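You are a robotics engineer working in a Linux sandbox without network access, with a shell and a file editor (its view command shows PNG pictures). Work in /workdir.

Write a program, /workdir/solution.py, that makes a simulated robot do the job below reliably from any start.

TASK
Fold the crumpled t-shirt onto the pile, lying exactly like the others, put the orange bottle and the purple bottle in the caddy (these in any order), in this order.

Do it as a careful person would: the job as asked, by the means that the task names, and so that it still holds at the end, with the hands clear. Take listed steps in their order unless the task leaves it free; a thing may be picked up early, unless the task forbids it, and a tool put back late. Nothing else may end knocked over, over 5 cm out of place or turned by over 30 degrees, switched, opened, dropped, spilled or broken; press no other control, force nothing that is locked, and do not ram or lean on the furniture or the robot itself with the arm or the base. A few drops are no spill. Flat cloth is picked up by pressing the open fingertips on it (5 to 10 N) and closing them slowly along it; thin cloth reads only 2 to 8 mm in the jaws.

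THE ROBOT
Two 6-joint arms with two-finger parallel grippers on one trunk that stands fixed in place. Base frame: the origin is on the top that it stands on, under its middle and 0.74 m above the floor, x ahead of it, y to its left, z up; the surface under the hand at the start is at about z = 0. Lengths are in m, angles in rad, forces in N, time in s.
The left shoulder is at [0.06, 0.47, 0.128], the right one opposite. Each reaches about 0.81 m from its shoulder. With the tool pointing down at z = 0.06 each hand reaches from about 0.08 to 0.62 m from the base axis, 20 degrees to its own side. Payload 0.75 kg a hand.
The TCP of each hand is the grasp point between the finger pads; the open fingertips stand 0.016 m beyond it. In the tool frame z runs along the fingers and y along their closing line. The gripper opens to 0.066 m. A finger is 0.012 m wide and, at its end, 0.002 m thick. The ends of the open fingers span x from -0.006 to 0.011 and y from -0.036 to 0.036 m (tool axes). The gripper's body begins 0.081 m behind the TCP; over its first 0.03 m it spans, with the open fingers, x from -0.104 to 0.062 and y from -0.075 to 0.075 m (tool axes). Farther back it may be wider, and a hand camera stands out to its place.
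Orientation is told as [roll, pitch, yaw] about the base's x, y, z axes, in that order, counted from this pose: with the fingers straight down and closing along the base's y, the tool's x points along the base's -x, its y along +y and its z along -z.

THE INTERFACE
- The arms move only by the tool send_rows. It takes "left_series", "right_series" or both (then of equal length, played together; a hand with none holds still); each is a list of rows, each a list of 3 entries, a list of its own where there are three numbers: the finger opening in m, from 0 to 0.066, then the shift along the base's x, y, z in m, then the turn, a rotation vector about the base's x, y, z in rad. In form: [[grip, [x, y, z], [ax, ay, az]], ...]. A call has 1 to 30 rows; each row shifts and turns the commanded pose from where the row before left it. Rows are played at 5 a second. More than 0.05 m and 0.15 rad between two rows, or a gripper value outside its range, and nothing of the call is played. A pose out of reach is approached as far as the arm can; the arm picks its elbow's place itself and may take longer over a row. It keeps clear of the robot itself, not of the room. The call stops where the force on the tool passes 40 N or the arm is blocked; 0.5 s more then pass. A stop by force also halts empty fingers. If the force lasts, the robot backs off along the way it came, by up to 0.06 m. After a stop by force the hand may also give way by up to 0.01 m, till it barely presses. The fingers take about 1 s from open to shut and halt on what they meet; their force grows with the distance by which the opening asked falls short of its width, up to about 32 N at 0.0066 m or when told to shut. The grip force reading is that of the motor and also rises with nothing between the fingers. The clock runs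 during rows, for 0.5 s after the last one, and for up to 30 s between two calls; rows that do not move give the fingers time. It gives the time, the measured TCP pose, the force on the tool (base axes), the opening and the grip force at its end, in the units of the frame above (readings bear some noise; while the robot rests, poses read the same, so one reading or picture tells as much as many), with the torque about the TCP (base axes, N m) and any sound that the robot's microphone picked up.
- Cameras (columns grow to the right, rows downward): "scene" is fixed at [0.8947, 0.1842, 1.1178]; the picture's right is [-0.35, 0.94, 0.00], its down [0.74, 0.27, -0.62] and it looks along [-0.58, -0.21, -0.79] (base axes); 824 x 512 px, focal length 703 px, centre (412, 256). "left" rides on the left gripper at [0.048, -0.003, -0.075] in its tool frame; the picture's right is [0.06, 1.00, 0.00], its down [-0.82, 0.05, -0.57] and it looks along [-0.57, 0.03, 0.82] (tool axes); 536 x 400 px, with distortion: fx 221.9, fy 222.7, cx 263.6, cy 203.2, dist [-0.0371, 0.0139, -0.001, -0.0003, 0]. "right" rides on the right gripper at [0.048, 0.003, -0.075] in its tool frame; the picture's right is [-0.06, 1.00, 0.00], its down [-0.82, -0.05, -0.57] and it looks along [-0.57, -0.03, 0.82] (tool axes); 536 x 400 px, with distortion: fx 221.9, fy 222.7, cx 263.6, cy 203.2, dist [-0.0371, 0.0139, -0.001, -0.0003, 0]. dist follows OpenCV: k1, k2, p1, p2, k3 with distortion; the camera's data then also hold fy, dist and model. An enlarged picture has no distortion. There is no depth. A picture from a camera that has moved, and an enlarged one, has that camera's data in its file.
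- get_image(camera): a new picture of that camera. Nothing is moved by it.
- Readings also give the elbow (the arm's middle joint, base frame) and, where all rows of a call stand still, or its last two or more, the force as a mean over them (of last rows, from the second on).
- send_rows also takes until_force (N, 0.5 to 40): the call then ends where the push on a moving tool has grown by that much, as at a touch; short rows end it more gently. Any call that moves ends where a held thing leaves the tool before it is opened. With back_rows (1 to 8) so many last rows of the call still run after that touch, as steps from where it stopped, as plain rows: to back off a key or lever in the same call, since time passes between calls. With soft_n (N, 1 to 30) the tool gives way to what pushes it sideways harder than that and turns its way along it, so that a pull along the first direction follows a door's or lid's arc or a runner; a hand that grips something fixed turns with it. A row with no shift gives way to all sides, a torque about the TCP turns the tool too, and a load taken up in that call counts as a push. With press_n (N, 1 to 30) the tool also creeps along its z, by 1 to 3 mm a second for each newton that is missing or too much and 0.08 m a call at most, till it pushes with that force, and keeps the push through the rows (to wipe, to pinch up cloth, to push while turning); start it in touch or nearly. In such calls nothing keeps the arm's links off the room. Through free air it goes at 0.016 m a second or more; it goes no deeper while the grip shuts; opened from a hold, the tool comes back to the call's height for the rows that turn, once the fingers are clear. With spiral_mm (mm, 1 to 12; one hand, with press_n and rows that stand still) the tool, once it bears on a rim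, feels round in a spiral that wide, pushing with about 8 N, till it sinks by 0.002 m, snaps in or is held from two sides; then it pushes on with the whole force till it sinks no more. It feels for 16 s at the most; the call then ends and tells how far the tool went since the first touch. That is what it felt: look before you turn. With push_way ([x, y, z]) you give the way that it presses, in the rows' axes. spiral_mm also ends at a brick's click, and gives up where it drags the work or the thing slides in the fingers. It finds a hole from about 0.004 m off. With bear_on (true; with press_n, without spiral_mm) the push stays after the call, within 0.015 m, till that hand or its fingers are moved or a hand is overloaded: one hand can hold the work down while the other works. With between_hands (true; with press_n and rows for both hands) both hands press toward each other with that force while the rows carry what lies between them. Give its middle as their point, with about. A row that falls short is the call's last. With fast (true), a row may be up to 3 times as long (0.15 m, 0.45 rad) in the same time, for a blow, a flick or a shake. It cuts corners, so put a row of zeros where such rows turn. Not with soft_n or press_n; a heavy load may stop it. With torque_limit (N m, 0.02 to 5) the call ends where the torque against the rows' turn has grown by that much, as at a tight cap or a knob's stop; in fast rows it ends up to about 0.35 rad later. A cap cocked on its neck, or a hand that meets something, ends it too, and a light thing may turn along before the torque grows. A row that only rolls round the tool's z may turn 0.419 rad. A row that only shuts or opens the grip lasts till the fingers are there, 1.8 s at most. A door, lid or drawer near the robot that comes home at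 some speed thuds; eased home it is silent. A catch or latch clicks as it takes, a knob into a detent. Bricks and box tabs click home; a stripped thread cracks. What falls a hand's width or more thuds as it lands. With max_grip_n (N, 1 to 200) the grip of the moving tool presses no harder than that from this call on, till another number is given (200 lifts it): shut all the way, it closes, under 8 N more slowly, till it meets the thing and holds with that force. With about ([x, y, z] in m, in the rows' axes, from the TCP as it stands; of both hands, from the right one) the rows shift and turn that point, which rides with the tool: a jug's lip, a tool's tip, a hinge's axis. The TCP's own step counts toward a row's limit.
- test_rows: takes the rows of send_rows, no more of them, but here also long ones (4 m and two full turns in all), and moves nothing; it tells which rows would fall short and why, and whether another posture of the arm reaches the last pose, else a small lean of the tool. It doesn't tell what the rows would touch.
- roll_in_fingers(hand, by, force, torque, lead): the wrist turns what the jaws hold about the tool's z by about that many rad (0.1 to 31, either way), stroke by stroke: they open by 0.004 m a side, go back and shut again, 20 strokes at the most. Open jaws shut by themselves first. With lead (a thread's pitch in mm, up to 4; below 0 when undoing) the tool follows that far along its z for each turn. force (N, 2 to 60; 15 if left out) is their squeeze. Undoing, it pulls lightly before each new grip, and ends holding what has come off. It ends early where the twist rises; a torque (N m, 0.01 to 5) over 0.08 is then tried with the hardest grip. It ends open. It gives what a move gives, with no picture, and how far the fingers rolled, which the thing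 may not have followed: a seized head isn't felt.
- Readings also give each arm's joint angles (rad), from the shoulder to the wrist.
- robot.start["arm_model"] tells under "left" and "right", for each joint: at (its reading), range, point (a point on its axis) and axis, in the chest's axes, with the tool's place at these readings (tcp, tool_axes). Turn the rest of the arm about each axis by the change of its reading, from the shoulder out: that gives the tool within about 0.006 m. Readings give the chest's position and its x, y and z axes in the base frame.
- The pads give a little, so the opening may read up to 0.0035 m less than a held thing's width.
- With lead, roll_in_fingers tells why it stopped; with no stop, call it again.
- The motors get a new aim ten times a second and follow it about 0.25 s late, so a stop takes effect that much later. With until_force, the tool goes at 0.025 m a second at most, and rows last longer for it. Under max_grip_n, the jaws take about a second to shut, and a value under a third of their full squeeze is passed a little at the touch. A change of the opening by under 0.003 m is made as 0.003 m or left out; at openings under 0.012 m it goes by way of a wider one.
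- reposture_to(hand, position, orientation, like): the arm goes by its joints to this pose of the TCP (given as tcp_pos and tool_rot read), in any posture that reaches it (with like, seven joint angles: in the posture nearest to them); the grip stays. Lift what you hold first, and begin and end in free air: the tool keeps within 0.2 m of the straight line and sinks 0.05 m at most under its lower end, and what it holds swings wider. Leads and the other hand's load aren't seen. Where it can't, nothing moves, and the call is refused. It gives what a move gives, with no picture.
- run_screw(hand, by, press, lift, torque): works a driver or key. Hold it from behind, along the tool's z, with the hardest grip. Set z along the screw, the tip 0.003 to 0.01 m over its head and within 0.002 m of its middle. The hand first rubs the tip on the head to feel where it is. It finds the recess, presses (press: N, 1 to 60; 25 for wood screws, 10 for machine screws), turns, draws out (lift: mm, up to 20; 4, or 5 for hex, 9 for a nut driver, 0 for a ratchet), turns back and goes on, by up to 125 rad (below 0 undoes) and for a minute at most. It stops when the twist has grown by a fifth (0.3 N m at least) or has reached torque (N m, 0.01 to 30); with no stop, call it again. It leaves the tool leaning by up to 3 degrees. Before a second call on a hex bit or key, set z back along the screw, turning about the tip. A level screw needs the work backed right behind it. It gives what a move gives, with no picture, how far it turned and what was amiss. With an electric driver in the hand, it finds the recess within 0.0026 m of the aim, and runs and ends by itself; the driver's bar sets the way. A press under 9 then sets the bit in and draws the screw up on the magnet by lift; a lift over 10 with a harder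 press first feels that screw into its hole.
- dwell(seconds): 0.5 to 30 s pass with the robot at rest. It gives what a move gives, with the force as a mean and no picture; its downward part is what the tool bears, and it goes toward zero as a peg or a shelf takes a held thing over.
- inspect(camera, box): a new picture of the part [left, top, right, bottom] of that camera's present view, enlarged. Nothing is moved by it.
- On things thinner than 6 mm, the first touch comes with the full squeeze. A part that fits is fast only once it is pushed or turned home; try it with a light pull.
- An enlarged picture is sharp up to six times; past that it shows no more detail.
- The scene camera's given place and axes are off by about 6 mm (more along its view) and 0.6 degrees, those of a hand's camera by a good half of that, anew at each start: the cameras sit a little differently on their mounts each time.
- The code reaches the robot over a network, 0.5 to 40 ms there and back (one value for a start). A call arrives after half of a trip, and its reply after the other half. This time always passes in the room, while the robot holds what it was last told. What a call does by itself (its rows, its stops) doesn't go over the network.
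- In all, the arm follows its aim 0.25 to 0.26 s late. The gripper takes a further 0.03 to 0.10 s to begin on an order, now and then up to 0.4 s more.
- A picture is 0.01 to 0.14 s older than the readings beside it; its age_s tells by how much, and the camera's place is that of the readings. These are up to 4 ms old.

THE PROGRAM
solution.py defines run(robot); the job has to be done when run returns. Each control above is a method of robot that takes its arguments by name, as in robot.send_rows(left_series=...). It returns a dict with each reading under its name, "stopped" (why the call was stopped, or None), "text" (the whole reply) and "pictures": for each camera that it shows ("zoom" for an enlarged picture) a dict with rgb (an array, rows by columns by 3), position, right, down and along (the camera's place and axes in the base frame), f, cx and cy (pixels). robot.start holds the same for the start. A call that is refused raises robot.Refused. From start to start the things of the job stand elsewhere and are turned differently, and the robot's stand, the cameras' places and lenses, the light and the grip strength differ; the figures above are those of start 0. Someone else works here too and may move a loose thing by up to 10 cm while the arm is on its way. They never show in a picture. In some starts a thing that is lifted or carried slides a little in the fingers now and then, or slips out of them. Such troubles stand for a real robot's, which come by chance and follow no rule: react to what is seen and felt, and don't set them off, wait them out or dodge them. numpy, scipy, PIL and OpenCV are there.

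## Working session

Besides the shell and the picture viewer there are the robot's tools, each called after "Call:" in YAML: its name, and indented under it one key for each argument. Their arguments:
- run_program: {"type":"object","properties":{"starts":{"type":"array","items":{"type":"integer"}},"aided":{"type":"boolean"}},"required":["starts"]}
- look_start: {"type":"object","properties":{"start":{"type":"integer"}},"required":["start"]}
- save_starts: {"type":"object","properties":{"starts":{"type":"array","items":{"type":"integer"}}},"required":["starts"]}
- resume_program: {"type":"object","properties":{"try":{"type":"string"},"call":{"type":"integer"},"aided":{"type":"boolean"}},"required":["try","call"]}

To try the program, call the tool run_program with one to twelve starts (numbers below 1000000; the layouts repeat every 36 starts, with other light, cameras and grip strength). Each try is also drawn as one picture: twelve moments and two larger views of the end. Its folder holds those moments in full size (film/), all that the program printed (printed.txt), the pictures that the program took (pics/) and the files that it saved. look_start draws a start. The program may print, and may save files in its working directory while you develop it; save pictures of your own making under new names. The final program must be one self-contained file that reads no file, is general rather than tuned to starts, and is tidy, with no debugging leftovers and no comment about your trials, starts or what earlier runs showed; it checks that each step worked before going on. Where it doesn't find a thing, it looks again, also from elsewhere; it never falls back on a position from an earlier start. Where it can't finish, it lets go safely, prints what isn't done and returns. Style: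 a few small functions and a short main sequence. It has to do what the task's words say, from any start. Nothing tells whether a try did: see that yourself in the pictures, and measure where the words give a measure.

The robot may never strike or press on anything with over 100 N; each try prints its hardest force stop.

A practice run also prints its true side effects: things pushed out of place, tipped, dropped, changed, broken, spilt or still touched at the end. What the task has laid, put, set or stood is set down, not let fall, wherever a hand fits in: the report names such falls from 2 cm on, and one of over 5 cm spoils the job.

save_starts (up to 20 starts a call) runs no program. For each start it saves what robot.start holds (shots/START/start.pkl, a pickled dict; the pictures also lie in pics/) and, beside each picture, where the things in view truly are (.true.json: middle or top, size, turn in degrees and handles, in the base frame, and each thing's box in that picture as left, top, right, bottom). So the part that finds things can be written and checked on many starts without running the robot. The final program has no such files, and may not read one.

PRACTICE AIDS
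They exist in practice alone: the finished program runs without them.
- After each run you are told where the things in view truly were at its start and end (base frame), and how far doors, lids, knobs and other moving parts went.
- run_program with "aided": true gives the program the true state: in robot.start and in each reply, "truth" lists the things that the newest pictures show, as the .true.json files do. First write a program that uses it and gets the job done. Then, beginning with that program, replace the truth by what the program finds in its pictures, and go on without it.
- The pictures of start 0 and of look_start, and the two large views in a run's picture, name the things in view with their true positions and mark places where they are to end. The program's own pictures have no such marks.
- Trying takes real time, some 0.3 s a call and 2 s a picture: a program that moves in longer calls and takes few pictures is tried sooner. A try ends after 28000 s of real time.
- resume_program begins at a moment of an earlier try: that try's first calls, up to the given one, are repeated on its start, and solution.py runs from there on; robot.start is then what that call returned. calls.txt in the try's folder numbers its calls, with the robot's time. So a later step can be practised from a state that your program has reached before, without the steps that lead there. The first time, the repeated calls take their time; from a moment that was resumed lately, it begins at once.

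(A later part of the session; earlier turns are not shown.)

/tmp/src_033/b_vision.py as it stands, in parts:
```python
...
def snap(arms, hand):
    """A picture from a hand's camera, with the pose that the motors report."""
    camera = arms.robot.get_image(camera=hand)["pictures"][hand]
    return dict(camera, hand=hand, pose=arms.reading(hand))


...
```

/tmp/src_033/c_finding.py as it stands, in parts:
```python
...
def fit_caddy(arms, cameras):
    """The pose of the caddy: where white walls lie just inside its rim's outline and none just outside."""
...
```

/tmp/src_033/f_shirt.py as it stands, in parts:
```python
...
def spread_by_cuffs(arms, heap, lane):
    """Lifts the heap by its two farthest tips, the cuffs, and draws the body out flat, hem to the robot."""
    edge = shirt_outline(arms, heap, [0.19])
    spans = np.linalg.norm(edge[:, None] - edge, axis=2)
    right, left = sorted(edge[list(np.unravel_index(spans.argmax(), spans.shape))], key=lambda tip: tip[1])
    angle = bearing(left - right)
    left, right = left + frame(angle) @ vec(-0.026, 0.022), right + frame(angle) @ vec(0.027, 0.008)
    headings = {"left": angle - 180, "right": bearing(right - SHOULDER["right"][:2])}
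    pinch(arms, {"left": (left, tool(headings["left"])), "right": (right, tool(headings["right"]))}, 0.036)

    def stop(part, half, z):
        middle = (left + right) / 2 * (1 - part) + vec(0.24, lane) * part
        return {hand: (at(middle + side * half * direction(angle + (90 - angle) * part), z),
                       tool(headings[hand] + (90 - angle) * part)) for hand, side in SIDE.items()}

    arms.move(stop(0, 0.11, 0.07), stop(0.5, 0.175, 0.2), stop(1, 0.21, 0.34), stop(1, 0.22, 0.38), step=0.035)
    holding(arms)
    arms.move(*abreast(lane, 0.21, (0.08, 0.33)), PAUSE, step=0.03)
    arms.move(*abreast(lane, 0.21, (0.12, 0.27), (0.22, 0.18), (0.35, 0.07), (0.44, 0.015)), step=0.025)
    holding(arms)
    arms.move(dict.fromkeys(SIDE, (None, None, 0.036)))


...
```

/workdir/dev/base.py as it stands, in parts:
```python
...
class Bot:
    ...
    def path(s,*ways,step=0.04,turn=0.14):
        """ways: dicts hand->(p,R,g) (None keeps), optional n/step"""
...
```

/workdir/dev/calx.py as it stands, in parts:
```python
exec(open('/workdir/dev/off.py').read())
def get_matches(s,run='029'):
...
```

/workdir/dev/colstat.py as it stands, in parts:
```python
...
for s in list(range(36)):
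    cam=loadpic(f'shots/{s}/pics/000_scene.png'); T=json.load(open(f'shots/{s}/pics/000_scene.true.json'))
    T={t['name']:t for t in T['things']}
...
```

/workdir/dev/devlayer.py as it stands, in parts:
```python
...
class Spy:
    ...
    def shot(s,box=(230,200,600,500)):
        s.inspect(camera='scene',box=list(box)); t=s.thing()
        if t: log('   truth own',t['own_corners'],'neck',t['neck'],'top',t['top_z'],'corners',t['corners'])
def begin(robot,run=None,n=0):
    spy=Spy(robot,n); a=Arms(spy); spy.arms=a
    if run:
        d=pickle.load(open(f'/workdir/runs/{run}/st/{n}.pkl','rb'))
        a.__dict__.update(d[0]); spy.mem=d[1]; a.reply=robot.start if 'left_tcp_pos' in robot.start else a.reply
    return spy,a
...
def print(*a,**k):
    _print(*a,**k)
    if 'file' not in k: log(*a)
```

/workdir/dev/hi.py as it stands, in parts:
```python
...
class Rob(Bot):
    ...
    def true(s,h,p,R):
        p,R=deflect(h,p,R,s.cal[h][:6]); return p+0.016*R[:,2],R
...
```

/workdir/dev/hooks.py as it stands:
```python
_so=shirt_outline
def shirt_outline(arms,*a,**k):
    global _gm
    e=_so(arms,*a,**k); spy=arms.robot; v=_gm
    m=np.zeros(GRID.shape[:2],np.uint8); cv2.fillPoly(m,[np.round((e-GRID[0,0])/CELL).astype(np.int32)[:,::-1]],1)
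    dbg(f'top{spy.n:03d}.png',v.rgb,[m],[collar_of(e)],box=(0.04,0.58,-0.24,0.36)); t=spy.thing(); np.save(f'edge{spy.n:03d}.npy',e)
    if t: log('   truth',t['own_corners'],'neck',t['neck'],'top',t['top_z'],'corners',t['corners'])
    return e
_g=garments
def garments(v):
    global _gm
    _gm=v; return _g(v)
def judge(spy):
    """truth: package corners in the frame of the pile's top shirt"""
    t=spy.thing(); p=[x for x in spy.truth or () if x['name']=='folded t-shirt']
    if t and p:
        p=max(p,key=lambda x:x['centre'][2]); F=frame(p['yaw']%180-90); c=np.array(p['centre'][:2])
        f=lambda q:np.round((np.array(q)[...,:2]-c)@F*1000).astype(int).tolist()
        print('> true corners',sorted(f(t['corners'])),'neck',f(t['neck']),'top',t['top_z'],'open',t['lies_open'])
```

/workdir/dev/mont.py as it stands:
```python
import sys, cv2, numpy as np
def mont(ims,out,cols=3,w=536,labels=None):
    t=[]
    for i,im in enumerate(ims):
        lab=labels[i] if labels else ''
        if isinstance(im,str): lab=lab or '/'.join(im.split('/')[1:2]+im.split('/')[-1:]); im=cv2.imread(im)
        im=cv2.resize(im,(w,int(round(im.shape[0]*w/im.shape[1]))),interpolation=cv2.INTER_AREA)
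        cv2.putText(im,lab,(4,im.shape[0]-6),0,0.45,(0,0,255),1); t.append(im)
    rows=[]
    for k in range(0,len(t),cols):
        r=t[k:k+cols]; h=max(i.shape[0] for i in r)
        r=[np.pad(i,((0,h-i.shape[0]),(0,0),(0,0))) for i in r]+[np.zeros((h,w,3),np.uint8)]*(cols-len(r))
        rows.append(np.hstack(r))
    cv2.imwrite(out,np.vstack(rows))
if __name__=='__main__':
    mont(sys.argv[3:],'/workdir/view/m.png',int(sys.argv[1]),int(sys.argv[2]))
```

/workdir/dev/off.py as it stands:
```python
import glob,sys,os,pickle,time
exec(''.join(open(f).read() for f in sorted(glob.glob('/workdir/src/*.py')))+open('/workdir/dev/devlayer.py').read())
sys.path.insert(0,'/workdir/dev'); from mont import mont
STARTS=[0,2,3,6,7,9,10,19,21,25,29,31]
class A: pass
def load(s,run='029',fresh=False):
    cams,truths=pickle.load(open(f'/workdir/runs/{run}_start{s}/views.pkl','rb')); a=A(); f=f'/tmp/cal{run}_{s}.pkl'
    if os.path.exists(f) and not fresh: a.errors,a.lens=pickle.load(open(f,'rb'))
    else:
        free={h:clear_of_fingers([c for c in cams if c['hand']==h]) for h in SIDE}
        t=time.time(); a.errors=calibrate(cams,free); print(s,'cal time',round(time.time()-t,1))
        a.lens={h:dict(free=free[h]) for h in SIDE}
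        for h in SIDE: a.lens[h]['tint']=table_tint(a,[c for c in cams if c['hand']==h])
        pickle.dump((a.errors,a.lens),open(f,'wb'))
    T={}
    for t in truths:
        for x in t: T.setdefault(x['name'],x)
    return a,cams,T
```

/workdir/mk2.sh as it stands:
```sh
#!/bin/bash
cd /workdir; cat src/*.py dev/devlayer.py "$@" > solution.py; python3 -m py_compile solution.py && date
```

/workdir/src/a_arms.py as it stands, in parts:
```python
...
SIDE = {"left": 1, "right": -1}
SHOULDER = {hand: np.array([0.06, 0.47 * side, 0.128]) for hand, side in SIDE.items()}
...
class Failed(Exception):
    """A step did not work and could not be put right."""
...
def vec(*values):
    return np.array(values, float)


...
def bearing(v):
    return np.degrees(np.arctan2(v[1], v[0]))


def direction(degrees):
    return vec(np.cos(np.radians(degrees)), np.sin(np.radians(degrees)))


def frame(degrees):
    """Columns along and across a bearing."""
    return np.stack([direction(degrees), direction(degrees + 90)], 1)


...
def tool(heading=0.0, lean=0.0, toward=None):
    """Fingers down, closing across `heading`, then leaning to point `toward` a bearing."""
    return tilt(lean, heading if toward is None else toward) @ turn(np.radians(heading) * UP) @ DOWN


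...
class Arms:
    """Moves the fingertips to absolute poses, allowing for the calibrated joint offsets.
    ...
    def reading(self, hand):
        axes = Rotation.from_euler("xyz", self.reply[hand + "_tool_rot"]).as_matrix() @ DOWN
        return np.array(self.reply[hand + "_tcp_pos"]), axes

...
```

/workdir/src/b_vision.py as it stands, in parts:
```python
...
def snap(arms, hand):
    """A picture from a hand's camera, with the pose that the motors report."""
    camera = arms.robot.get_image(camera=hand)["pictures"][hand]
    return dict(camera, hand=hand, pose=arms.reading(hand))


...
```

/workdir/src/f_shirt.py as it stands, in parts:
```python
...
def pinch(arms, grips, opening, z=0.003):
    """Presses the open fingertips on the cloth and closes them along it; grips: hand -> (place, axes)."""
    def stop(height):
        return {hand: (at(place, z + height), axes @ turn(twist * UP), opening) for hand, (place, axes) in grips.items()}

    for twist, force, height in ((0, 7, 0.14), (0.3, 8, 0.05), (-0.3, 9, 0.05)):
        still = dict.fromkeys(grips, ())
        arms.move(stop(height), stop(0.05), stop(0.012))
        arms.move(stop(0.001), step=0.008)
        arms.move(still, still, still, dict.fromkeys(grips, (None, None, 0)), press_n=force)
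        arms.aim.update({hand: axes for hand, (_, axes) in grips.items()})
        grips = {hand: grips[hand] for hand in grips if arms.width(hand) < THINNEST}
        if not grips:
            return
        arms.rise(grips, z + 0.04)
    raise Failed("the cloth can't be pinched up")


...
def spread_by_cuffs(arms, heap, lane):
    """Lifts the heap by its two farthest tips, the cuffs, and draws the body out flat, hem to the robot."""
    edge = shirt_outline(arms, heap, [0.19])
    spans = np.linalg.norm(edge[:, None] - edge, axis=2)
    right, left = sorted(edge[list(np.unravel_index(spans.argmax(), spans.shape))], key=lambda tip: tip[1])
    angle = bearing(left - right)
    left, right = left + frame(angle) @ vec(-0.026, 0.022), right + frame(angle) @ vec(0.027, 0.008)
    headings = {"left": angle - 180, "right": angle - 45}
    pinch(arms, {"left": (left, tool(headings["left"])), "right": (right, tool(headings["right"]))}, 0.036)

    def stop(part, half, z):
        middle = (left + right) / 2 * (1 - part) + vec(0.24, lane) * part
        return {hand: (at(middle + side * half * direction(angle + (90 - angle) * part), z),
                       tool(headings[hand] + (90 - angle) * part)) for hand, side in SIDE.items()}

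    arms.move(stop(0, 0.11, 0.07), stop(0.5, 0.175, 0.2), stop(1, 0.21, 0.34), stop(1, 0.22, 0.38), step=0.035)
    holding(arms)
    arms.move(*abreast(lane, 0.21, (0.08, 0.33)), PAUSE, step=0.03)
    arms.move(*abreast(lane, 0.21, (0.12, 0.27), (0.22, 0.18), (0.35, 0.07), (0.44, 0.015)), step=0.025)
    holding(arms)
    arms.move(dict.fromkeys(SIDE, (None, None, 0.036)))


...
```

Call:
resume_program:
  try: "034_start1"
  call: 65
  aided: true

```text
start 1: the program ran to its end; ended at 161 s after 38 calls; force stops 0; side effects: none; picture: runs/036_start1/film.png
truly, at the start (base frame, m): painting t-shirt middle [0.272, 0.044, 0.032], its own corners (two of the hem, then the upper outer ends) [[0.349, 0.064, 0.001], [0.279, 0.042, 0.001], [0.205, 0.133, 0.001], [0.341, -0.021, 0.001]], the middle of its top edge [0.185, 0.051, 0.005], 20% lying open; orange bottle middle [0.444, -0.199, 0.044], turned 108.0 degrees; paint caddy top [0.286, -0.271, 0.004], turned -86.0 degrees; purple bottle middle [0.389, -0.338, 0.044], turned -79.0 degrees; folded t-shirt middle [0.35, 0.497, 0.039], turned 80.0 degrees; folded t-shirt middle [0.342, 0.503, 0.018], turned 79.0 degrees; shirt board middle [0.345, 0.495, 0.004], turned 79.0 degrees; caddy middle [0.286, -0.271, 0.02], turned -86.0 degrees
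truly, at the end (base frame, m): painting t-shirt middle [0.3, 0.03, 0.008], its own corners (two of the hem, then the upper outer ends) [[0.119, 0.02, 0.022], [0.124, 0.038, 0.017], [0.39, -0.008, 0.013], [0.352, 0.039, 0.014]], the middle of its top edge [0.493, 0.03, 0.002], 52% lying open; orange bottle middle [0.493, -0.317, 0.044], turned 107.0 degrees; paint caddy top [0.286, -0.271, 0.004], turned -86.0 degrees; purple bottle middle [0.389, -0.338, 0.044], turned -79.0 degrees; caddy middle [0.286, -0.271, 0.02], turned -86.0 degrees; folded t-shirt middle [0.35, 0.497, 0.039], turned 80.0 degrees; folded t-shirt middle [0.342, 0.503, 0.018], turned 79.0 degrees; shirt board middle [0.345, 0.495, 0.004], turned 79.0 degrees
variant 0 08:03:22
collar [0.511 0.029] len 0.425 [(-81, 92), (-89, 98), (-97, 100), (-103, 104), (-93, 98), (-71, 76)]
08:09:34
```

Call:
resume_program:
  try: "034_start1"
  call: 65
  aided: true

```text
start 1: the program ran to its end; ended at 158 s after 38 calls; force stops 0; side effects: none; picture: runs/037_start1/film.png
truly, at the start (base frame, m): painting t-shirt middle [0.272, 0.044, 0.032], its own corners (two of the hem, then the upper outer ends) [[0.349, 0.064, 0.001], [0.279, 0.042, 0.001], [0.205, 0.133, 0.001], [0.341, -0.021, 0.001]], the middle of its top edge [0.185, 0.051, 0.005], 20% lying open; orange bottle middle [0.444, -0.199, 0.044], turned 108.0 degrees; paint caddy top [0.286, -0.271, 0.004], turned -86.0 degrees; purple bottle middle [0.389, -0.338, 0.044], turned -79.0 degrees; folded t-shirt middle [0.35, 0.497, 0.039], turned 80.0 degrees; folded t-shirt middle [0.342, 0.503, 0.018], turned 79.0 degrees; shirt board middle [0.345, 0.495, 0.004], turned 79.0 degrees; caddy middle [0.286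, -0.271, 0.02], turned -86.0 degrees
truly, at the end (base frame, m): painting t-shirt middle [0.304, 0.028, 0.008], its own corners (two of the hem, then the upper outer ends) [[0.121, 0.006, 0.028], [0.131, 0.053, 0.021], [0.399, 0.0, 0.014], [0.365, 0.023, 0.013]], the middle of its top edge [0.496, 0.03, 0.002], 55% lying open; orange bottle middle [0.493, -0.317, 0.044], turned 107.0 degrees; paint caddy top [0.286, -0.271, 0.004], turned -86.0 degrees; purple bottle middle [0.389, -0.338, 0.044], turned -79.0 degrees; caddy middle [0.286, -0.271, 0.02], turned -86.0 degrees; folded t-shirt middle [0.35, 0.497, 0.039], turned 80.0 degrees; folded t-shirt middle [0.342, 0.503, 0.018], turned 79.0 degrees; shirt board middle [0.345, 0.495, 0.004], turned 79.0 degrees
variant 1 08:10:14
collar [0.514 0.03 ] len 0.424 [(-99, 98), (-105, 102), (-99, 102), (-101, 96), (-99, 100), (-81, 86)]
08:15:18
```

Call:
resume_program:
  try: "034_start1"
  call: 65
  aided: true

```text
start 1: the program ran to its end; ended at 164 s after 38 calls; force stops 0; side effects: none; picture: runs/038_start1/film.png
truly, at the start (base frame, m): painting t-shirt middle [0.272, 0.044, 0.032], its own corners (two of the hem, then the upper outer ends) [[0.349, 0.064, 0.001], [0.279, 0.042, 0.001], [0.205, 0.133, 0.001], [0.341, -0.021, 0.001]], the middle of its top edge [0.185, 0.051, 0.005], 20% lying open; orange bottle middle [0.444, -0.199, 0.044], turned 108.0 degrees; paint caddy top [0.286, -0.271, 0.004], turned -86.0 degrees; purple bottle middle [0.389, -0.338, 0.044], turned -79.0 degrees; folded t-shirt middle [0.35, 0.497, 0.039], turned 80.0 degrees; folded t-shirt middle [0.342, 0.503, 0.018], turned 79.0 degrees; shirt board middle [0.345, 0.495, 0.004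], turned 79.0 degrees; caddy middle [0.286, -0.271, 0.02], turned -86.0 degrees
truly, at the end (base frame, m): painting t-shirt middle [0.299, 0.031, 0.008], its own corners (two of the hem, then the upper outer ends) [[0.127, 0.042, 0.017], [0.111, 0.065, 0.016], [0.389, -0.01, 0.012], [0.35, 0.037, 0.02]], the middle of its top edge [0.493, 0.031, 0.002], 53% lying open; orange bottle middle [0.493, -0.317, 0.044], turned 107.0 degrees; paint caddy top [0.286, -0.271, 0.004], turned -86.0 degrees; purple bottle middle [0.389, -0.338, 0.044], turned -79.0 degrees; caddy middle [0.286, -0.271, 0.02], turned -86.0 degrees; folded t-shirt middle [0.35, 0.497, 0.039], turned 80.0 degrees; folded t-shirt middle [0.342, 0.503, 0.018], turned 79.0 degrees; shirt board middle [0.345, 0.495, 0.004], turned 79.0 degrees
variant 2 08:15:55
collar [0.512 0.031] len 0.426 [(-86, 91), (-98, 97), (-98, 99), (-98, 103), (-94, 103), (-72, 91)]
08:21:26
```

```bash
cd /workdir && python3 dev/mont.py 4 470 runs/03[5-8]_start1/top084.png runs/03[5-8]_start1/top103.png; nproc
```

```text
2
```

View /workdir/view/m.png

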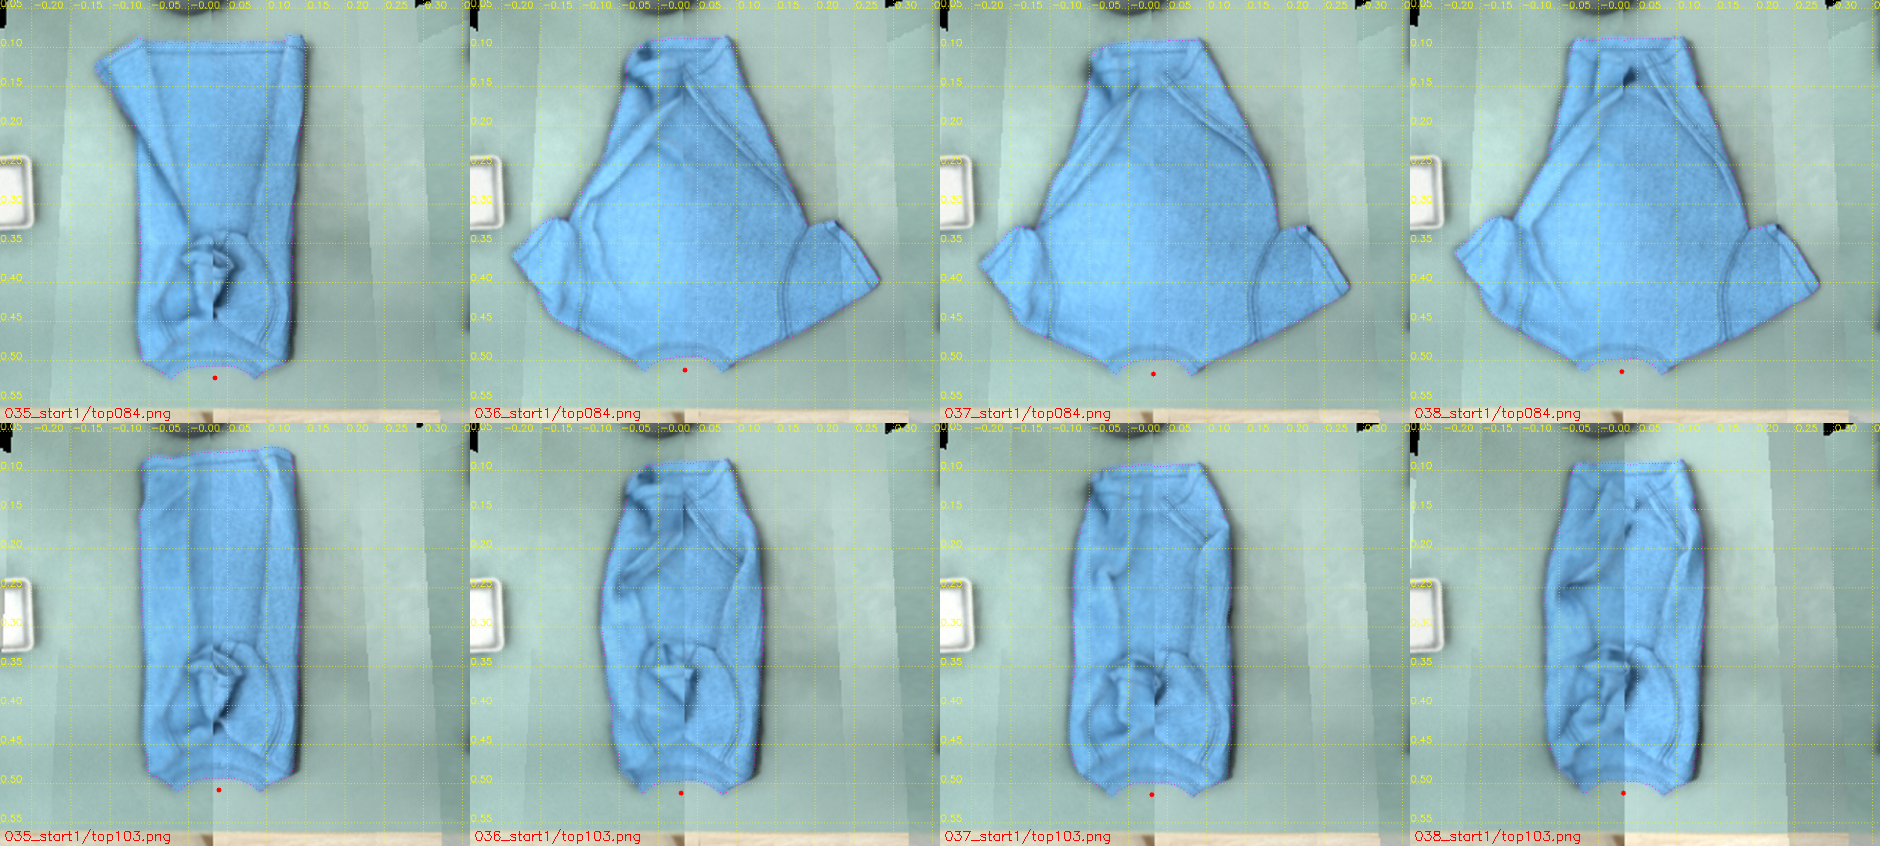

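```bash
cd /workdir && cat > /tmp/t.py <<'E'
exec(open('/workdir/dev/off.py').read())
ims=[]
for run,s in (('034',10),('034',1),('034',31),('034',14),('033',6),('034',27)):
    d=f'/workdir/runs/{run}_start{s}/'; n=sorted(glob.glob(d+'edge*.npy'))[0]; edge=np.load(n); im=cv2.imread(n.replace('edge','top').replace('.npy','.png'))
    spans=np.linalg.norm(edge[:,None]-edge,axis=2); right,left=sorted(edge[list(np.unravel_index(spans.argmax(),spans.shape))],key=lambda t:t[1]); angle=bearing(left-right)
    u,v=np.meshgrid(np.arange(-0.02,0.1,0.0004),np.arange(0.06,-0.06,-0.0004)); P=right+np.stack([u,v],-1)@frame(angle).T
    o=cv2.remap(im,((P[...,1]+0.24)/0.001+0.5).astype('f4'),((P[...,0]-0.04)/0.001+0.5).astype('f4'),cv2.INTER_CUBIC)
    o=np.clip((o.astype('f4')-60)*1.7,0,255).astype('u1')
    px=lambda q:(int((q[0]+0.02)/0.0004),int((0.06-q[1])/0.0004))
    h=bearing(right-SHOULDER['right'][:2])-angle+90
    for c,op,col in((vec(0.027,0.008),0.036,(0,0,255)),(vec(0.018,0.008),0.03,(0,255,0))):
        cv2.line(o,px(c+op/2*direction(h)),px(c-op/2*direction(h)),col,1)
    cv2.putText(o,f'{s} ax{angle:.0f} D{np.hypot(*right-SHOULDER["right"][:2]):.2f}',(2,14),0,0.5,(0,0,255),1); ims.append(o)
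cv2.imwrite('/workdir/view/m.png',np.hstack(ims))
E
python3 /tmp/t.py; grep -h truth runs/03[5-8]_start1/log.txt | grep -o 'top [0-9.]*' | tr '\n' ' '
```

```text
top 0.036 top 0.036 top 0.037 top 0.037 top 0.039 top 0.039 top 0.032 top 0.043 
```

View /workdir/view/m.png

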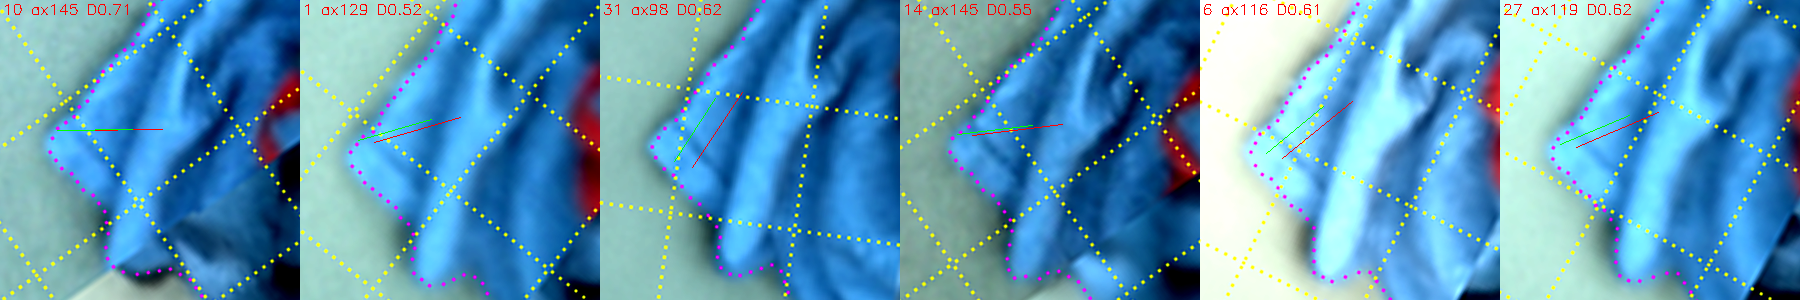

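```bash
cd /workdir && tail -5 runs/033_start10/log.txt | cut -c1-150; grep -h 'spread_by_cuffs.pinch:72[39]' runs/03[34]*/log.txt | cut -c1-150 | head -24; grep -l push_way dev/*.py runs/0[0-2]*/solution.py | head -3
```

```text
   truth [[0.419, 0.212, 0.001], [0.356, 0.175, 0.001], [0.262, 0.246, 0.001], [0.43, 0.128, 0.001]] neck [0.262, 0.162, 0.005] top 0.111 corners [[0.
[39] spread_by_cuffs.pinch:721 t=52.1 w=143 | l [272 224  21] F[0 0 2] g0.0365 | r [436 117  15] F[-1 -3  1] g0.036 
[40] spread_by_cuffs.pinch:722 t=53.2 w=164 | l [271 222   3] F[0 0 2] g0.0365 | r [440 123  12] F[-6 -8  7] g0.036 
[41] spread_by_cuffs.pinch:723 t=55.5 w=230 | l [273 222   1] F[ 1 -2  9] g0.0041 | r [438 128  11] F[-5 -7  8] g0.0 
FAILED 41 the cloth is not in the fingers
[41] spread_by_cuffs.pinch:723 t=53.3 w=235 | l [258 190   4] F[0 0 8] g0.004 | r [319  12   2] F[-2  0  8] g0.0034 
[40] spread_by_cuffs.pinch:723 t=55.1 w=364 | l [206 112   3] F[ 0 -2 10] g0.0065 | r [334 -22   2] F[-3 -5  9] g0.0061 
[41] spread_by_cuffs.pinch:723 t=55.5 w=230 | l [273 222   1] F[ 1 -2  9] g0.0041 | r [438 128  11] F[-5 -7  8] g0.0 
[41] spread_by_cuffs.pinch:723 t=56.4 w=361 | l [229 242   2] F[ 0 -2 10] g0.0068 | r [302  67   4] F[-3 -2  8] g0.0078 
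[41] spread_by_cuffs.pinch:723 t=50.0 w=207 | l [134 113   0] F[ 0 -2 11] g0.0041 | r [294  26   1] F[ 0  3 13] g0.0041 
[41] spread_by_cuffs.pinch:723 t=55.6 w=331 | l [210 202   1] F[ 2 -1 11] g0.0044 | r [314  46   8] F[-2 -1  8] g0.0041 
[51] spread_by_cuffs.pinch:723 t=66.0 w=307 | l [ 61 181   2] F[ 1 -2  9] g0.0043 | r [214  78   3] F[-4 -8  4] g0.0035 
[51] spread_by_cuffs.pinch:723 t=71.9 w=408 | l [159 258   1] F[ 2 -1 10] g0.0042 | r [307 155   4] F[-3 -9  8] g0.0042 
[41] spread_by_cuffs.pinch:723 t=56.6 w=365 | l [278 299   2] F[ 1 -1 11] g0.0043 | r [316 122   4] F[ 0 -3  9] g0.0037 
[41] spread_by_cuffs.pinch:723 t=52.6 w=249 | l [194 261   3] F[ 2 -2 10] g0.0043 | r [289 110   5] F[-3 -8  9] g0.0027 
[67] spread_by_cuffs.pinch:729 t=85.2 w=255 | l [259 191   4] F[ 0  1 10] g0.0043 | r [318  12   2] F[-2 -1  8] g0.0031 
[40] spread_by_cuffs.pinch:729 t=53.6 w=302 | l [210 111   1] F[ 0 -1  8] g0.0068 | r [335 -23  -1] F[-3 -3 10] g0.0079 
[41] spread_by_cuffs.pinch:729 t=60.1 w=288 | l [271 221   1] F[1 0 9] g0.0058 | r [441 130  11] F[-3 -8  9] g0.0 
[45] spread_by_cuffs.pinch:729 t=66.0 w=421 | r [436 130  10] F[-6 -8  8] g0.0 
[49] spread_by_cuffs.pinch:729 t=71.9 w=552 | r [442 125  28] F[ 2  2 14] g0.0 
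[41] spread_by_cuffs.pinch:729 t=55.0 w=290 | l [228 242   2] F[ 0 -1 10] g0.0061 | r [305  65   6] F[0 3 8] g0.0029 
[41] spread_by_cuffs.pinch:729 t=54.0 w=313 | l [135 117   1] F[1 0 8] g0.0052 | r [295  24   6] F[-1 -3  8] g0.0067 
[51] spread_by_cuffs.pinch:729 t=66.1 w=361 | l [207 201   1] F[-2  2  9] g0.0044 | r [314  45   6] F[-1  0  9] g0.0041 
[41] spread_by_cuffs.pinch:729 t=55.4 w=309 | l [312 173   2] F[ 0  0 10] g0.0043 | r [371 -10   5] F[-1 -1  8] g0.005 
[51] spread_by_cuffs.pinch:729 t=64.5 w=229 | l [ 59 178   3] F[ 0 -3 10] g0.0043 | r [212  81   4] F[-1 -1  9] g0.0035 
[51] spread_by_cuffs.pinch:729 t=66.5 w=351 | l [316 201   1] F[0 0 8] g0.0054 | r [418  46   5] F[-4 -3  8] g0.0068 
[41] spread_by_cuffs.pinch:729 t=56.5 w=283 | l [276 297   2] F[ 2 -2 10] g0.0042 | r [319 117   4] F[ 0 -3  9] g0.0069 
[42] spread_by_cuffs.pinch:729 t=55.5 w=313 | l [248 177   3] F[0 0 9] g0.0056 | r [281  -7   1] F[-1 -2  8] g0.0056 
[41] spread_by_cuffs.pinch:729 t=54.7 w=287 | l [263  50   2] F[ 2 -3  9] g0.0061 | r [ 369 -108    4] F[-2 -1  8] g0.0038 
```

```bash
cd /workdir && python3 - <<'E'
import json,glob
import numpy as np
o=[]
for s in range(36):
    t=[t for t in json.load(open(f'shots/{s}/pics/000_scene.true.json'))['things'] if t['name']=='painting t-shirt'][0]
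    r,l=np.array(t['own_corners'][3][:2]),np.array(t['own_corners'][2][:2])
    o.append((round(float(np.hypot(*r-(0.06,-0.47))),3),s,l.tolist()))
print(sorted(o)[::-1][:10]); print(sorted(o,key=lambda t:t[2][0])[:4])
def sub(f,a,b):
    s=open(f).read(); assert s.count(a)==1,(f,a,s.count(a)); open(f,'w').write(s.replace(a,b))
f='src/f_shirt.py'
sub(f,'"right": angle - 45}','"right": bearing(right - SHOULDER["right"][:2])}')
sub(f,'vec(0.027, 0.008)','vec(0.019, 0.006)')
sub(f,'"right": (right, tool(headings["right"]))}, 0.036)','"right": (right, tool(headings["right"]))}, 0.032)')
sub(f,'press_n=force)','press_n=force, push_way=[0, 0, -1])')
E
cat > dev/e31.py <<'E'
def run(robot):
    spy,arms=begin(robot,'034_start10',38); M=spy.mem
    global shirt_outline
    so=shirt_outline; shirt_outline=lambda *a: np.load('/workdir/runs/034_start10/edge038.npy')
    global holding
    def holding(arms,hands=SIDE):
        spy.shot(); raise Failed('stop')
    global pinch
    p=pinch
    def pinch(*a):
        p(*a); snap(arms,'right'); spy.shot((380,300,620,470))
    try: spread_by_cuffs(arms,M['heap'],0.1)
    except Failed as e: print('FAILED',spy.n,str(e)[:200])
E
./mk2.sh dev/hooks.py dev/e31.py
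```

```text
[(0.703, 10, [0.262, 0.246]), (0.67, 29, [0.159, 0.285]), (0.636, 32, [0.308, 0.212]), (0.636, 31, [0.29, 0.313]), (0.633, 19, [0.221, 0.315]), (0.63, 21, [0.255, 0.297]), (0.628, 27, [0.314, 0.223]), (0.627, 30, [0.284, 0.29]), (0.625, 5, [0.279, 0.157]), (0.621, 8, [0.331, 0.26])]
[(0.569, 25, [0.058, 0.203]), (0.551, 14, [0.131, 0.144]), (0.67, 29, [0.159, 0.285]), (0.589, 26, [0.163, 0.203])]
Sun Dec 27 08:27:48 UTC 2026
```

Call:
resume_program:
  try: "034_start10"
  call: 38
  aided: true

```text
start 10: the program ran to its end; ended at 64 s after 7 calls; force stops 0; side effects: paint shirt is still touched; picture: runs/039_start10/film.png
truly, at the start (base frame, m): painting t-shirt middle [0.348, 0.175, 0.032], its own corners (two of the hem, then the upper outer ends) [[0.419, 0.212, 0.001], [0.356, 0.175, 0.001], [0.262, 0.246, 0.001], [0.43, 0.128, 0.001]], the middle of its top edge [0.262, 0.162, 0.005], 21% lying open; orange bottle middle [0.442, -0.206, 0.044], turned 46.0 degrees; paint caddy top [0.269, -0.187, 0.004], turned 123.0 degrees; purple bottle middle [0.426, -0.299, 0.044], turned -87.0 degrees; caddy middle [0.269, -0.187, 0.02], turned 123.0 degrees
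truly, at the end (base frame, m): painting t-shirt middle [0.236, 0.121, 0.271], its own corners (two of the hem, then the upper outer ends) [[0.246, 0.007, 0.062], [0.232, 0.295, 0.108], [0.237, 0.334, 0.363], [0.238, -0.109, 0.355]], the middle of its top edge [0.211, 0.108, 0.271], 18% lying open; orange bottle middle [0.332, -0.312, 0.044], turned -45.0 degrees; paint caddy top [0.269, -0.187, 0.004], turned 123.0 degrees; purple bottle middle [0.426, -0.299, 0.044], turned -87.0 degrees; caddy middle [0.269, -0.187, 0.02], turned 123.0 degrees; folded t-shirt middle [0.344, 0.519, 0.039], turned 101.0 degrees; folded t-shirt middle [0.335, 0.509, 0.018], turned 99.0 degrees; shirt board middle [0.34, 0.515, 0.004], turned 100.0 degrees
FAILED 45 stop
```

```bash
cd /workdir && cut -c1-170 runs/039_start10/log.txt; ls runs/039_start10/pics
```

```text
[39] pinch.pinch:727 t=52.8 w=4 | l [272 224  22] F[1 1 2] g0.0324 | r [444 116  17] F[0 1 0] g0.0324 
[40] pinch.pinch:728 t=54.0 w=11 | l [272 222   3] F[ 0 -1  2] g0.0324 | r [447 121  11] F[-4 -8  6] g0.0324 
[41] pinch.pinch:729 t=60.1 w=51 | l [273 221   1] F[1 0 8] g0.0048 | r [443 126  10] F[0 1 8] g0.0022 
   truth own [[0.419, 0.213, 0.001], [0.356, 0.176, 0.001], [0.255, 0.233, 0.0], [0.436, 0.135, 0.0]] neck [0.262, 0.161, 0.005] top 0.108 corners [[0.464, 0.175, 0.004],
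[44] run.spread_by_cuffs:781 t=64.1 w=84 | l [241 318 372] F[ 0 -1 -3] g0.0043 | r [ 250 -120  367] F[ 0  2 -2] g0.0019 
   truth own [[0.245, 0.007, 0.062], [0.231, 0.295, 0.108], [0.237, 0.334, 0.363], [0.238, -0.109, 0.355]] neck [0.211, 0.108, 0.271] top 0.388 corners [[0.243, -0.122, 0
FAILED 45 stop
045_right.json
045_right.png
051_right.json
051_right.png
052_zoom.json
052_zoom.png
054_zoom.json
054_zoom.png
```

```bash
cd /workdir && cat > /tmp/t.py <<'E'
exec(open('/workdir/dev/off.py').read())
for f in sorted(glob.glob('/workdir/runs/0*/views.pkl')):
    cams,tr=pickle.load(open(f,'rb')); s=f.split('start')[1].split('/')[0]
    import json
    p=f'/workdir/shots/{s}/pics/000_scene.true.json'
    if not os.path.exists(p): continue
    T0={t['name']:t for t in json.load(open(p))['things']}
    for T in tr:
        for t in T or ():
            if t['name'] in T0 and 'centre' in t and 'folded' not in t['name']:
                d=np.hypot(*(np.array(t['centre'])-T0[t['name']]['centre'])[:2])
                if d>0.008: print(f,t['name'],round(d,3))
import json
ims=[]
for s in (0,1,11,14,27,35,56):
    d=f'/workdir/runs/034_start{s}/'; L=[l for l in open(d+'log.txt') if 'run.stow_bottle:70' in l or 'stow_bottle:69' in l]
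    calls=[l.split() for l in open(d+'calls.txt')]
    ns=[int(l[1:l.index(']')]) for l in L]; snaps=[n+1 for n in ns if calls[n][-1]=='get_image']
    imgs=[int(c[0]) for c in calls if c[-1]=='get_image']
    files=sorted(glob.glob(d+'pics/*_right.png')+glob.glob(d+'pics/*_left.png')); files=[f for f in files if not os.path.basename(f).startswith('00')or True]
    files=files[-len(imgs):]
    for n in snaps:
        st,mem=pickle.load(open(d+f'st/{n}.pkl','rb')); a=Arms.__new__(Arms); a.__dict__.update(st)
        f=files[imgs.index(n)]; cam=json.load(open(f[:-3]+'json')); cam={k:np.array(v) if isinstance(v,list) else v for k,v in cam.items()}
        cam.update(rgb=cv2.imread(f)[...,::-1].copy(),hand='right',pose=a.reading('right'))
        print(s,n,os.path.basename(f),fit_caddy(a,[cam]),mem['caddy']); ims.append(f)
print(ims[:4]); os.system('cd /workdir; python3 dev/mont.py 4 400 '+' '.join(ims[:4]))
E
python3 /tmp/t.py
```

```text
Traceback (most recent call last):
  File "/tmp/t.py", line 3, in <module>
    cams,tr=pickle.load(open(f,'rb')); s=f.split('start')[1].split('/')[0]
    ^^^^^^^
ValueError: too many values to unpack (expected 2)
```

View /workdir/view/m.png

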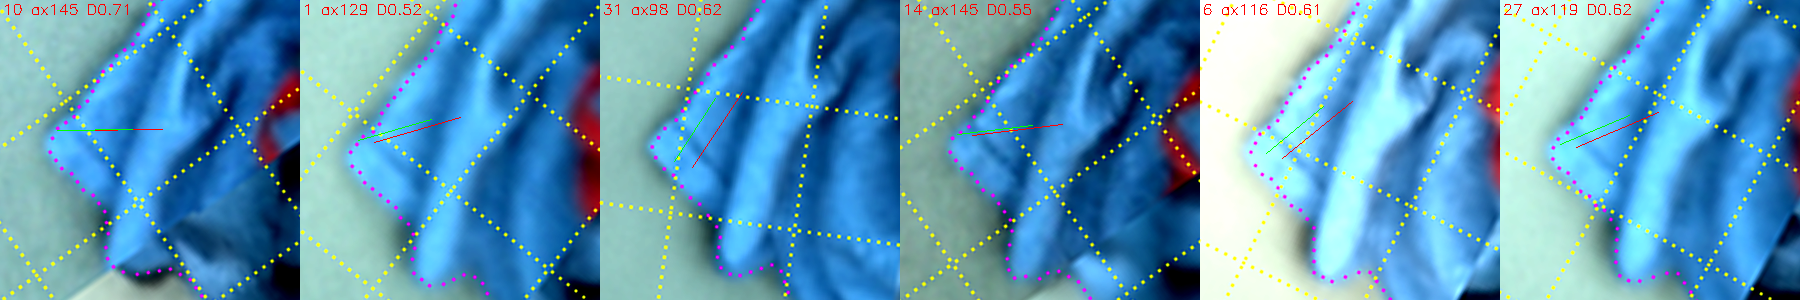

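```bash
cd /workdir && sed -i "s#runs/0\*/views.pkl#runs/03*/views.pkl#" /tmp/t.py && python3 /tmp/t.py
```

```text
0 192 226_right.png [ 0.248 -0.142 81.   ] [ 0.242 -0.174 84.   ]
0 211 246_right.png [  0.266  -0.07  -90.   ] [ 0.242 -0.174 84.   ]
1 165 198_right.png [  0.286  -0.248 -87.   ] [  0.288  -0.27  -87.   ]
1 184 219_right.png [ 0.284 -0.186 72.   ] [  0.288  -0.27  -87.   ]
11 166 198_right.png [  0.258  -0.204 -84.   ] [  0.26   -0.228 -81.   ]
11 185 218_right.png [  0.232  -0.098 -69.   ] [  0.26   -0.228 -81.   ]
14 166 197_right.png [ 0.214 -0.298 72.   ] [ 0.206 -0.324 75.   ]
14 185 218_right.png [ 0.256 -0.238  0.   ] [ 0.206 -0.324 75.   ]
27 176 208_right.png [ 0.272 -0.21  75.   ] [ 0.266 -0.236 75.   ]
27 195 228_right.png [ 0.31  -0.116 84.   ] [ 0.266 -0.236 75.   ]
35 167 199_right.png [ 0.252 -0.16  72.   ] [ 0.244 -0.186 72.   ]
35 186 219_right.png [ 0.292 -0.048 78.   ] [ 0.244 -0.186 72.   ]
56 166 198_right.png [ 0.29  -0.254 60.   ] [ 0.28  -0.272 60.   ]
56 185 218_right.png [  0.354  -0.212 -21.   ] [ 0.28  -0.272 60.   ]
['/workdir/runs/034_start0/pics/226_right.png', '/workdir/runs/034_start0/pics/246_right.png', '/workdir/runs/034_start1/pics/198_right.png', '/workdir/runs/034_start1/pics/219_right.png']
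```

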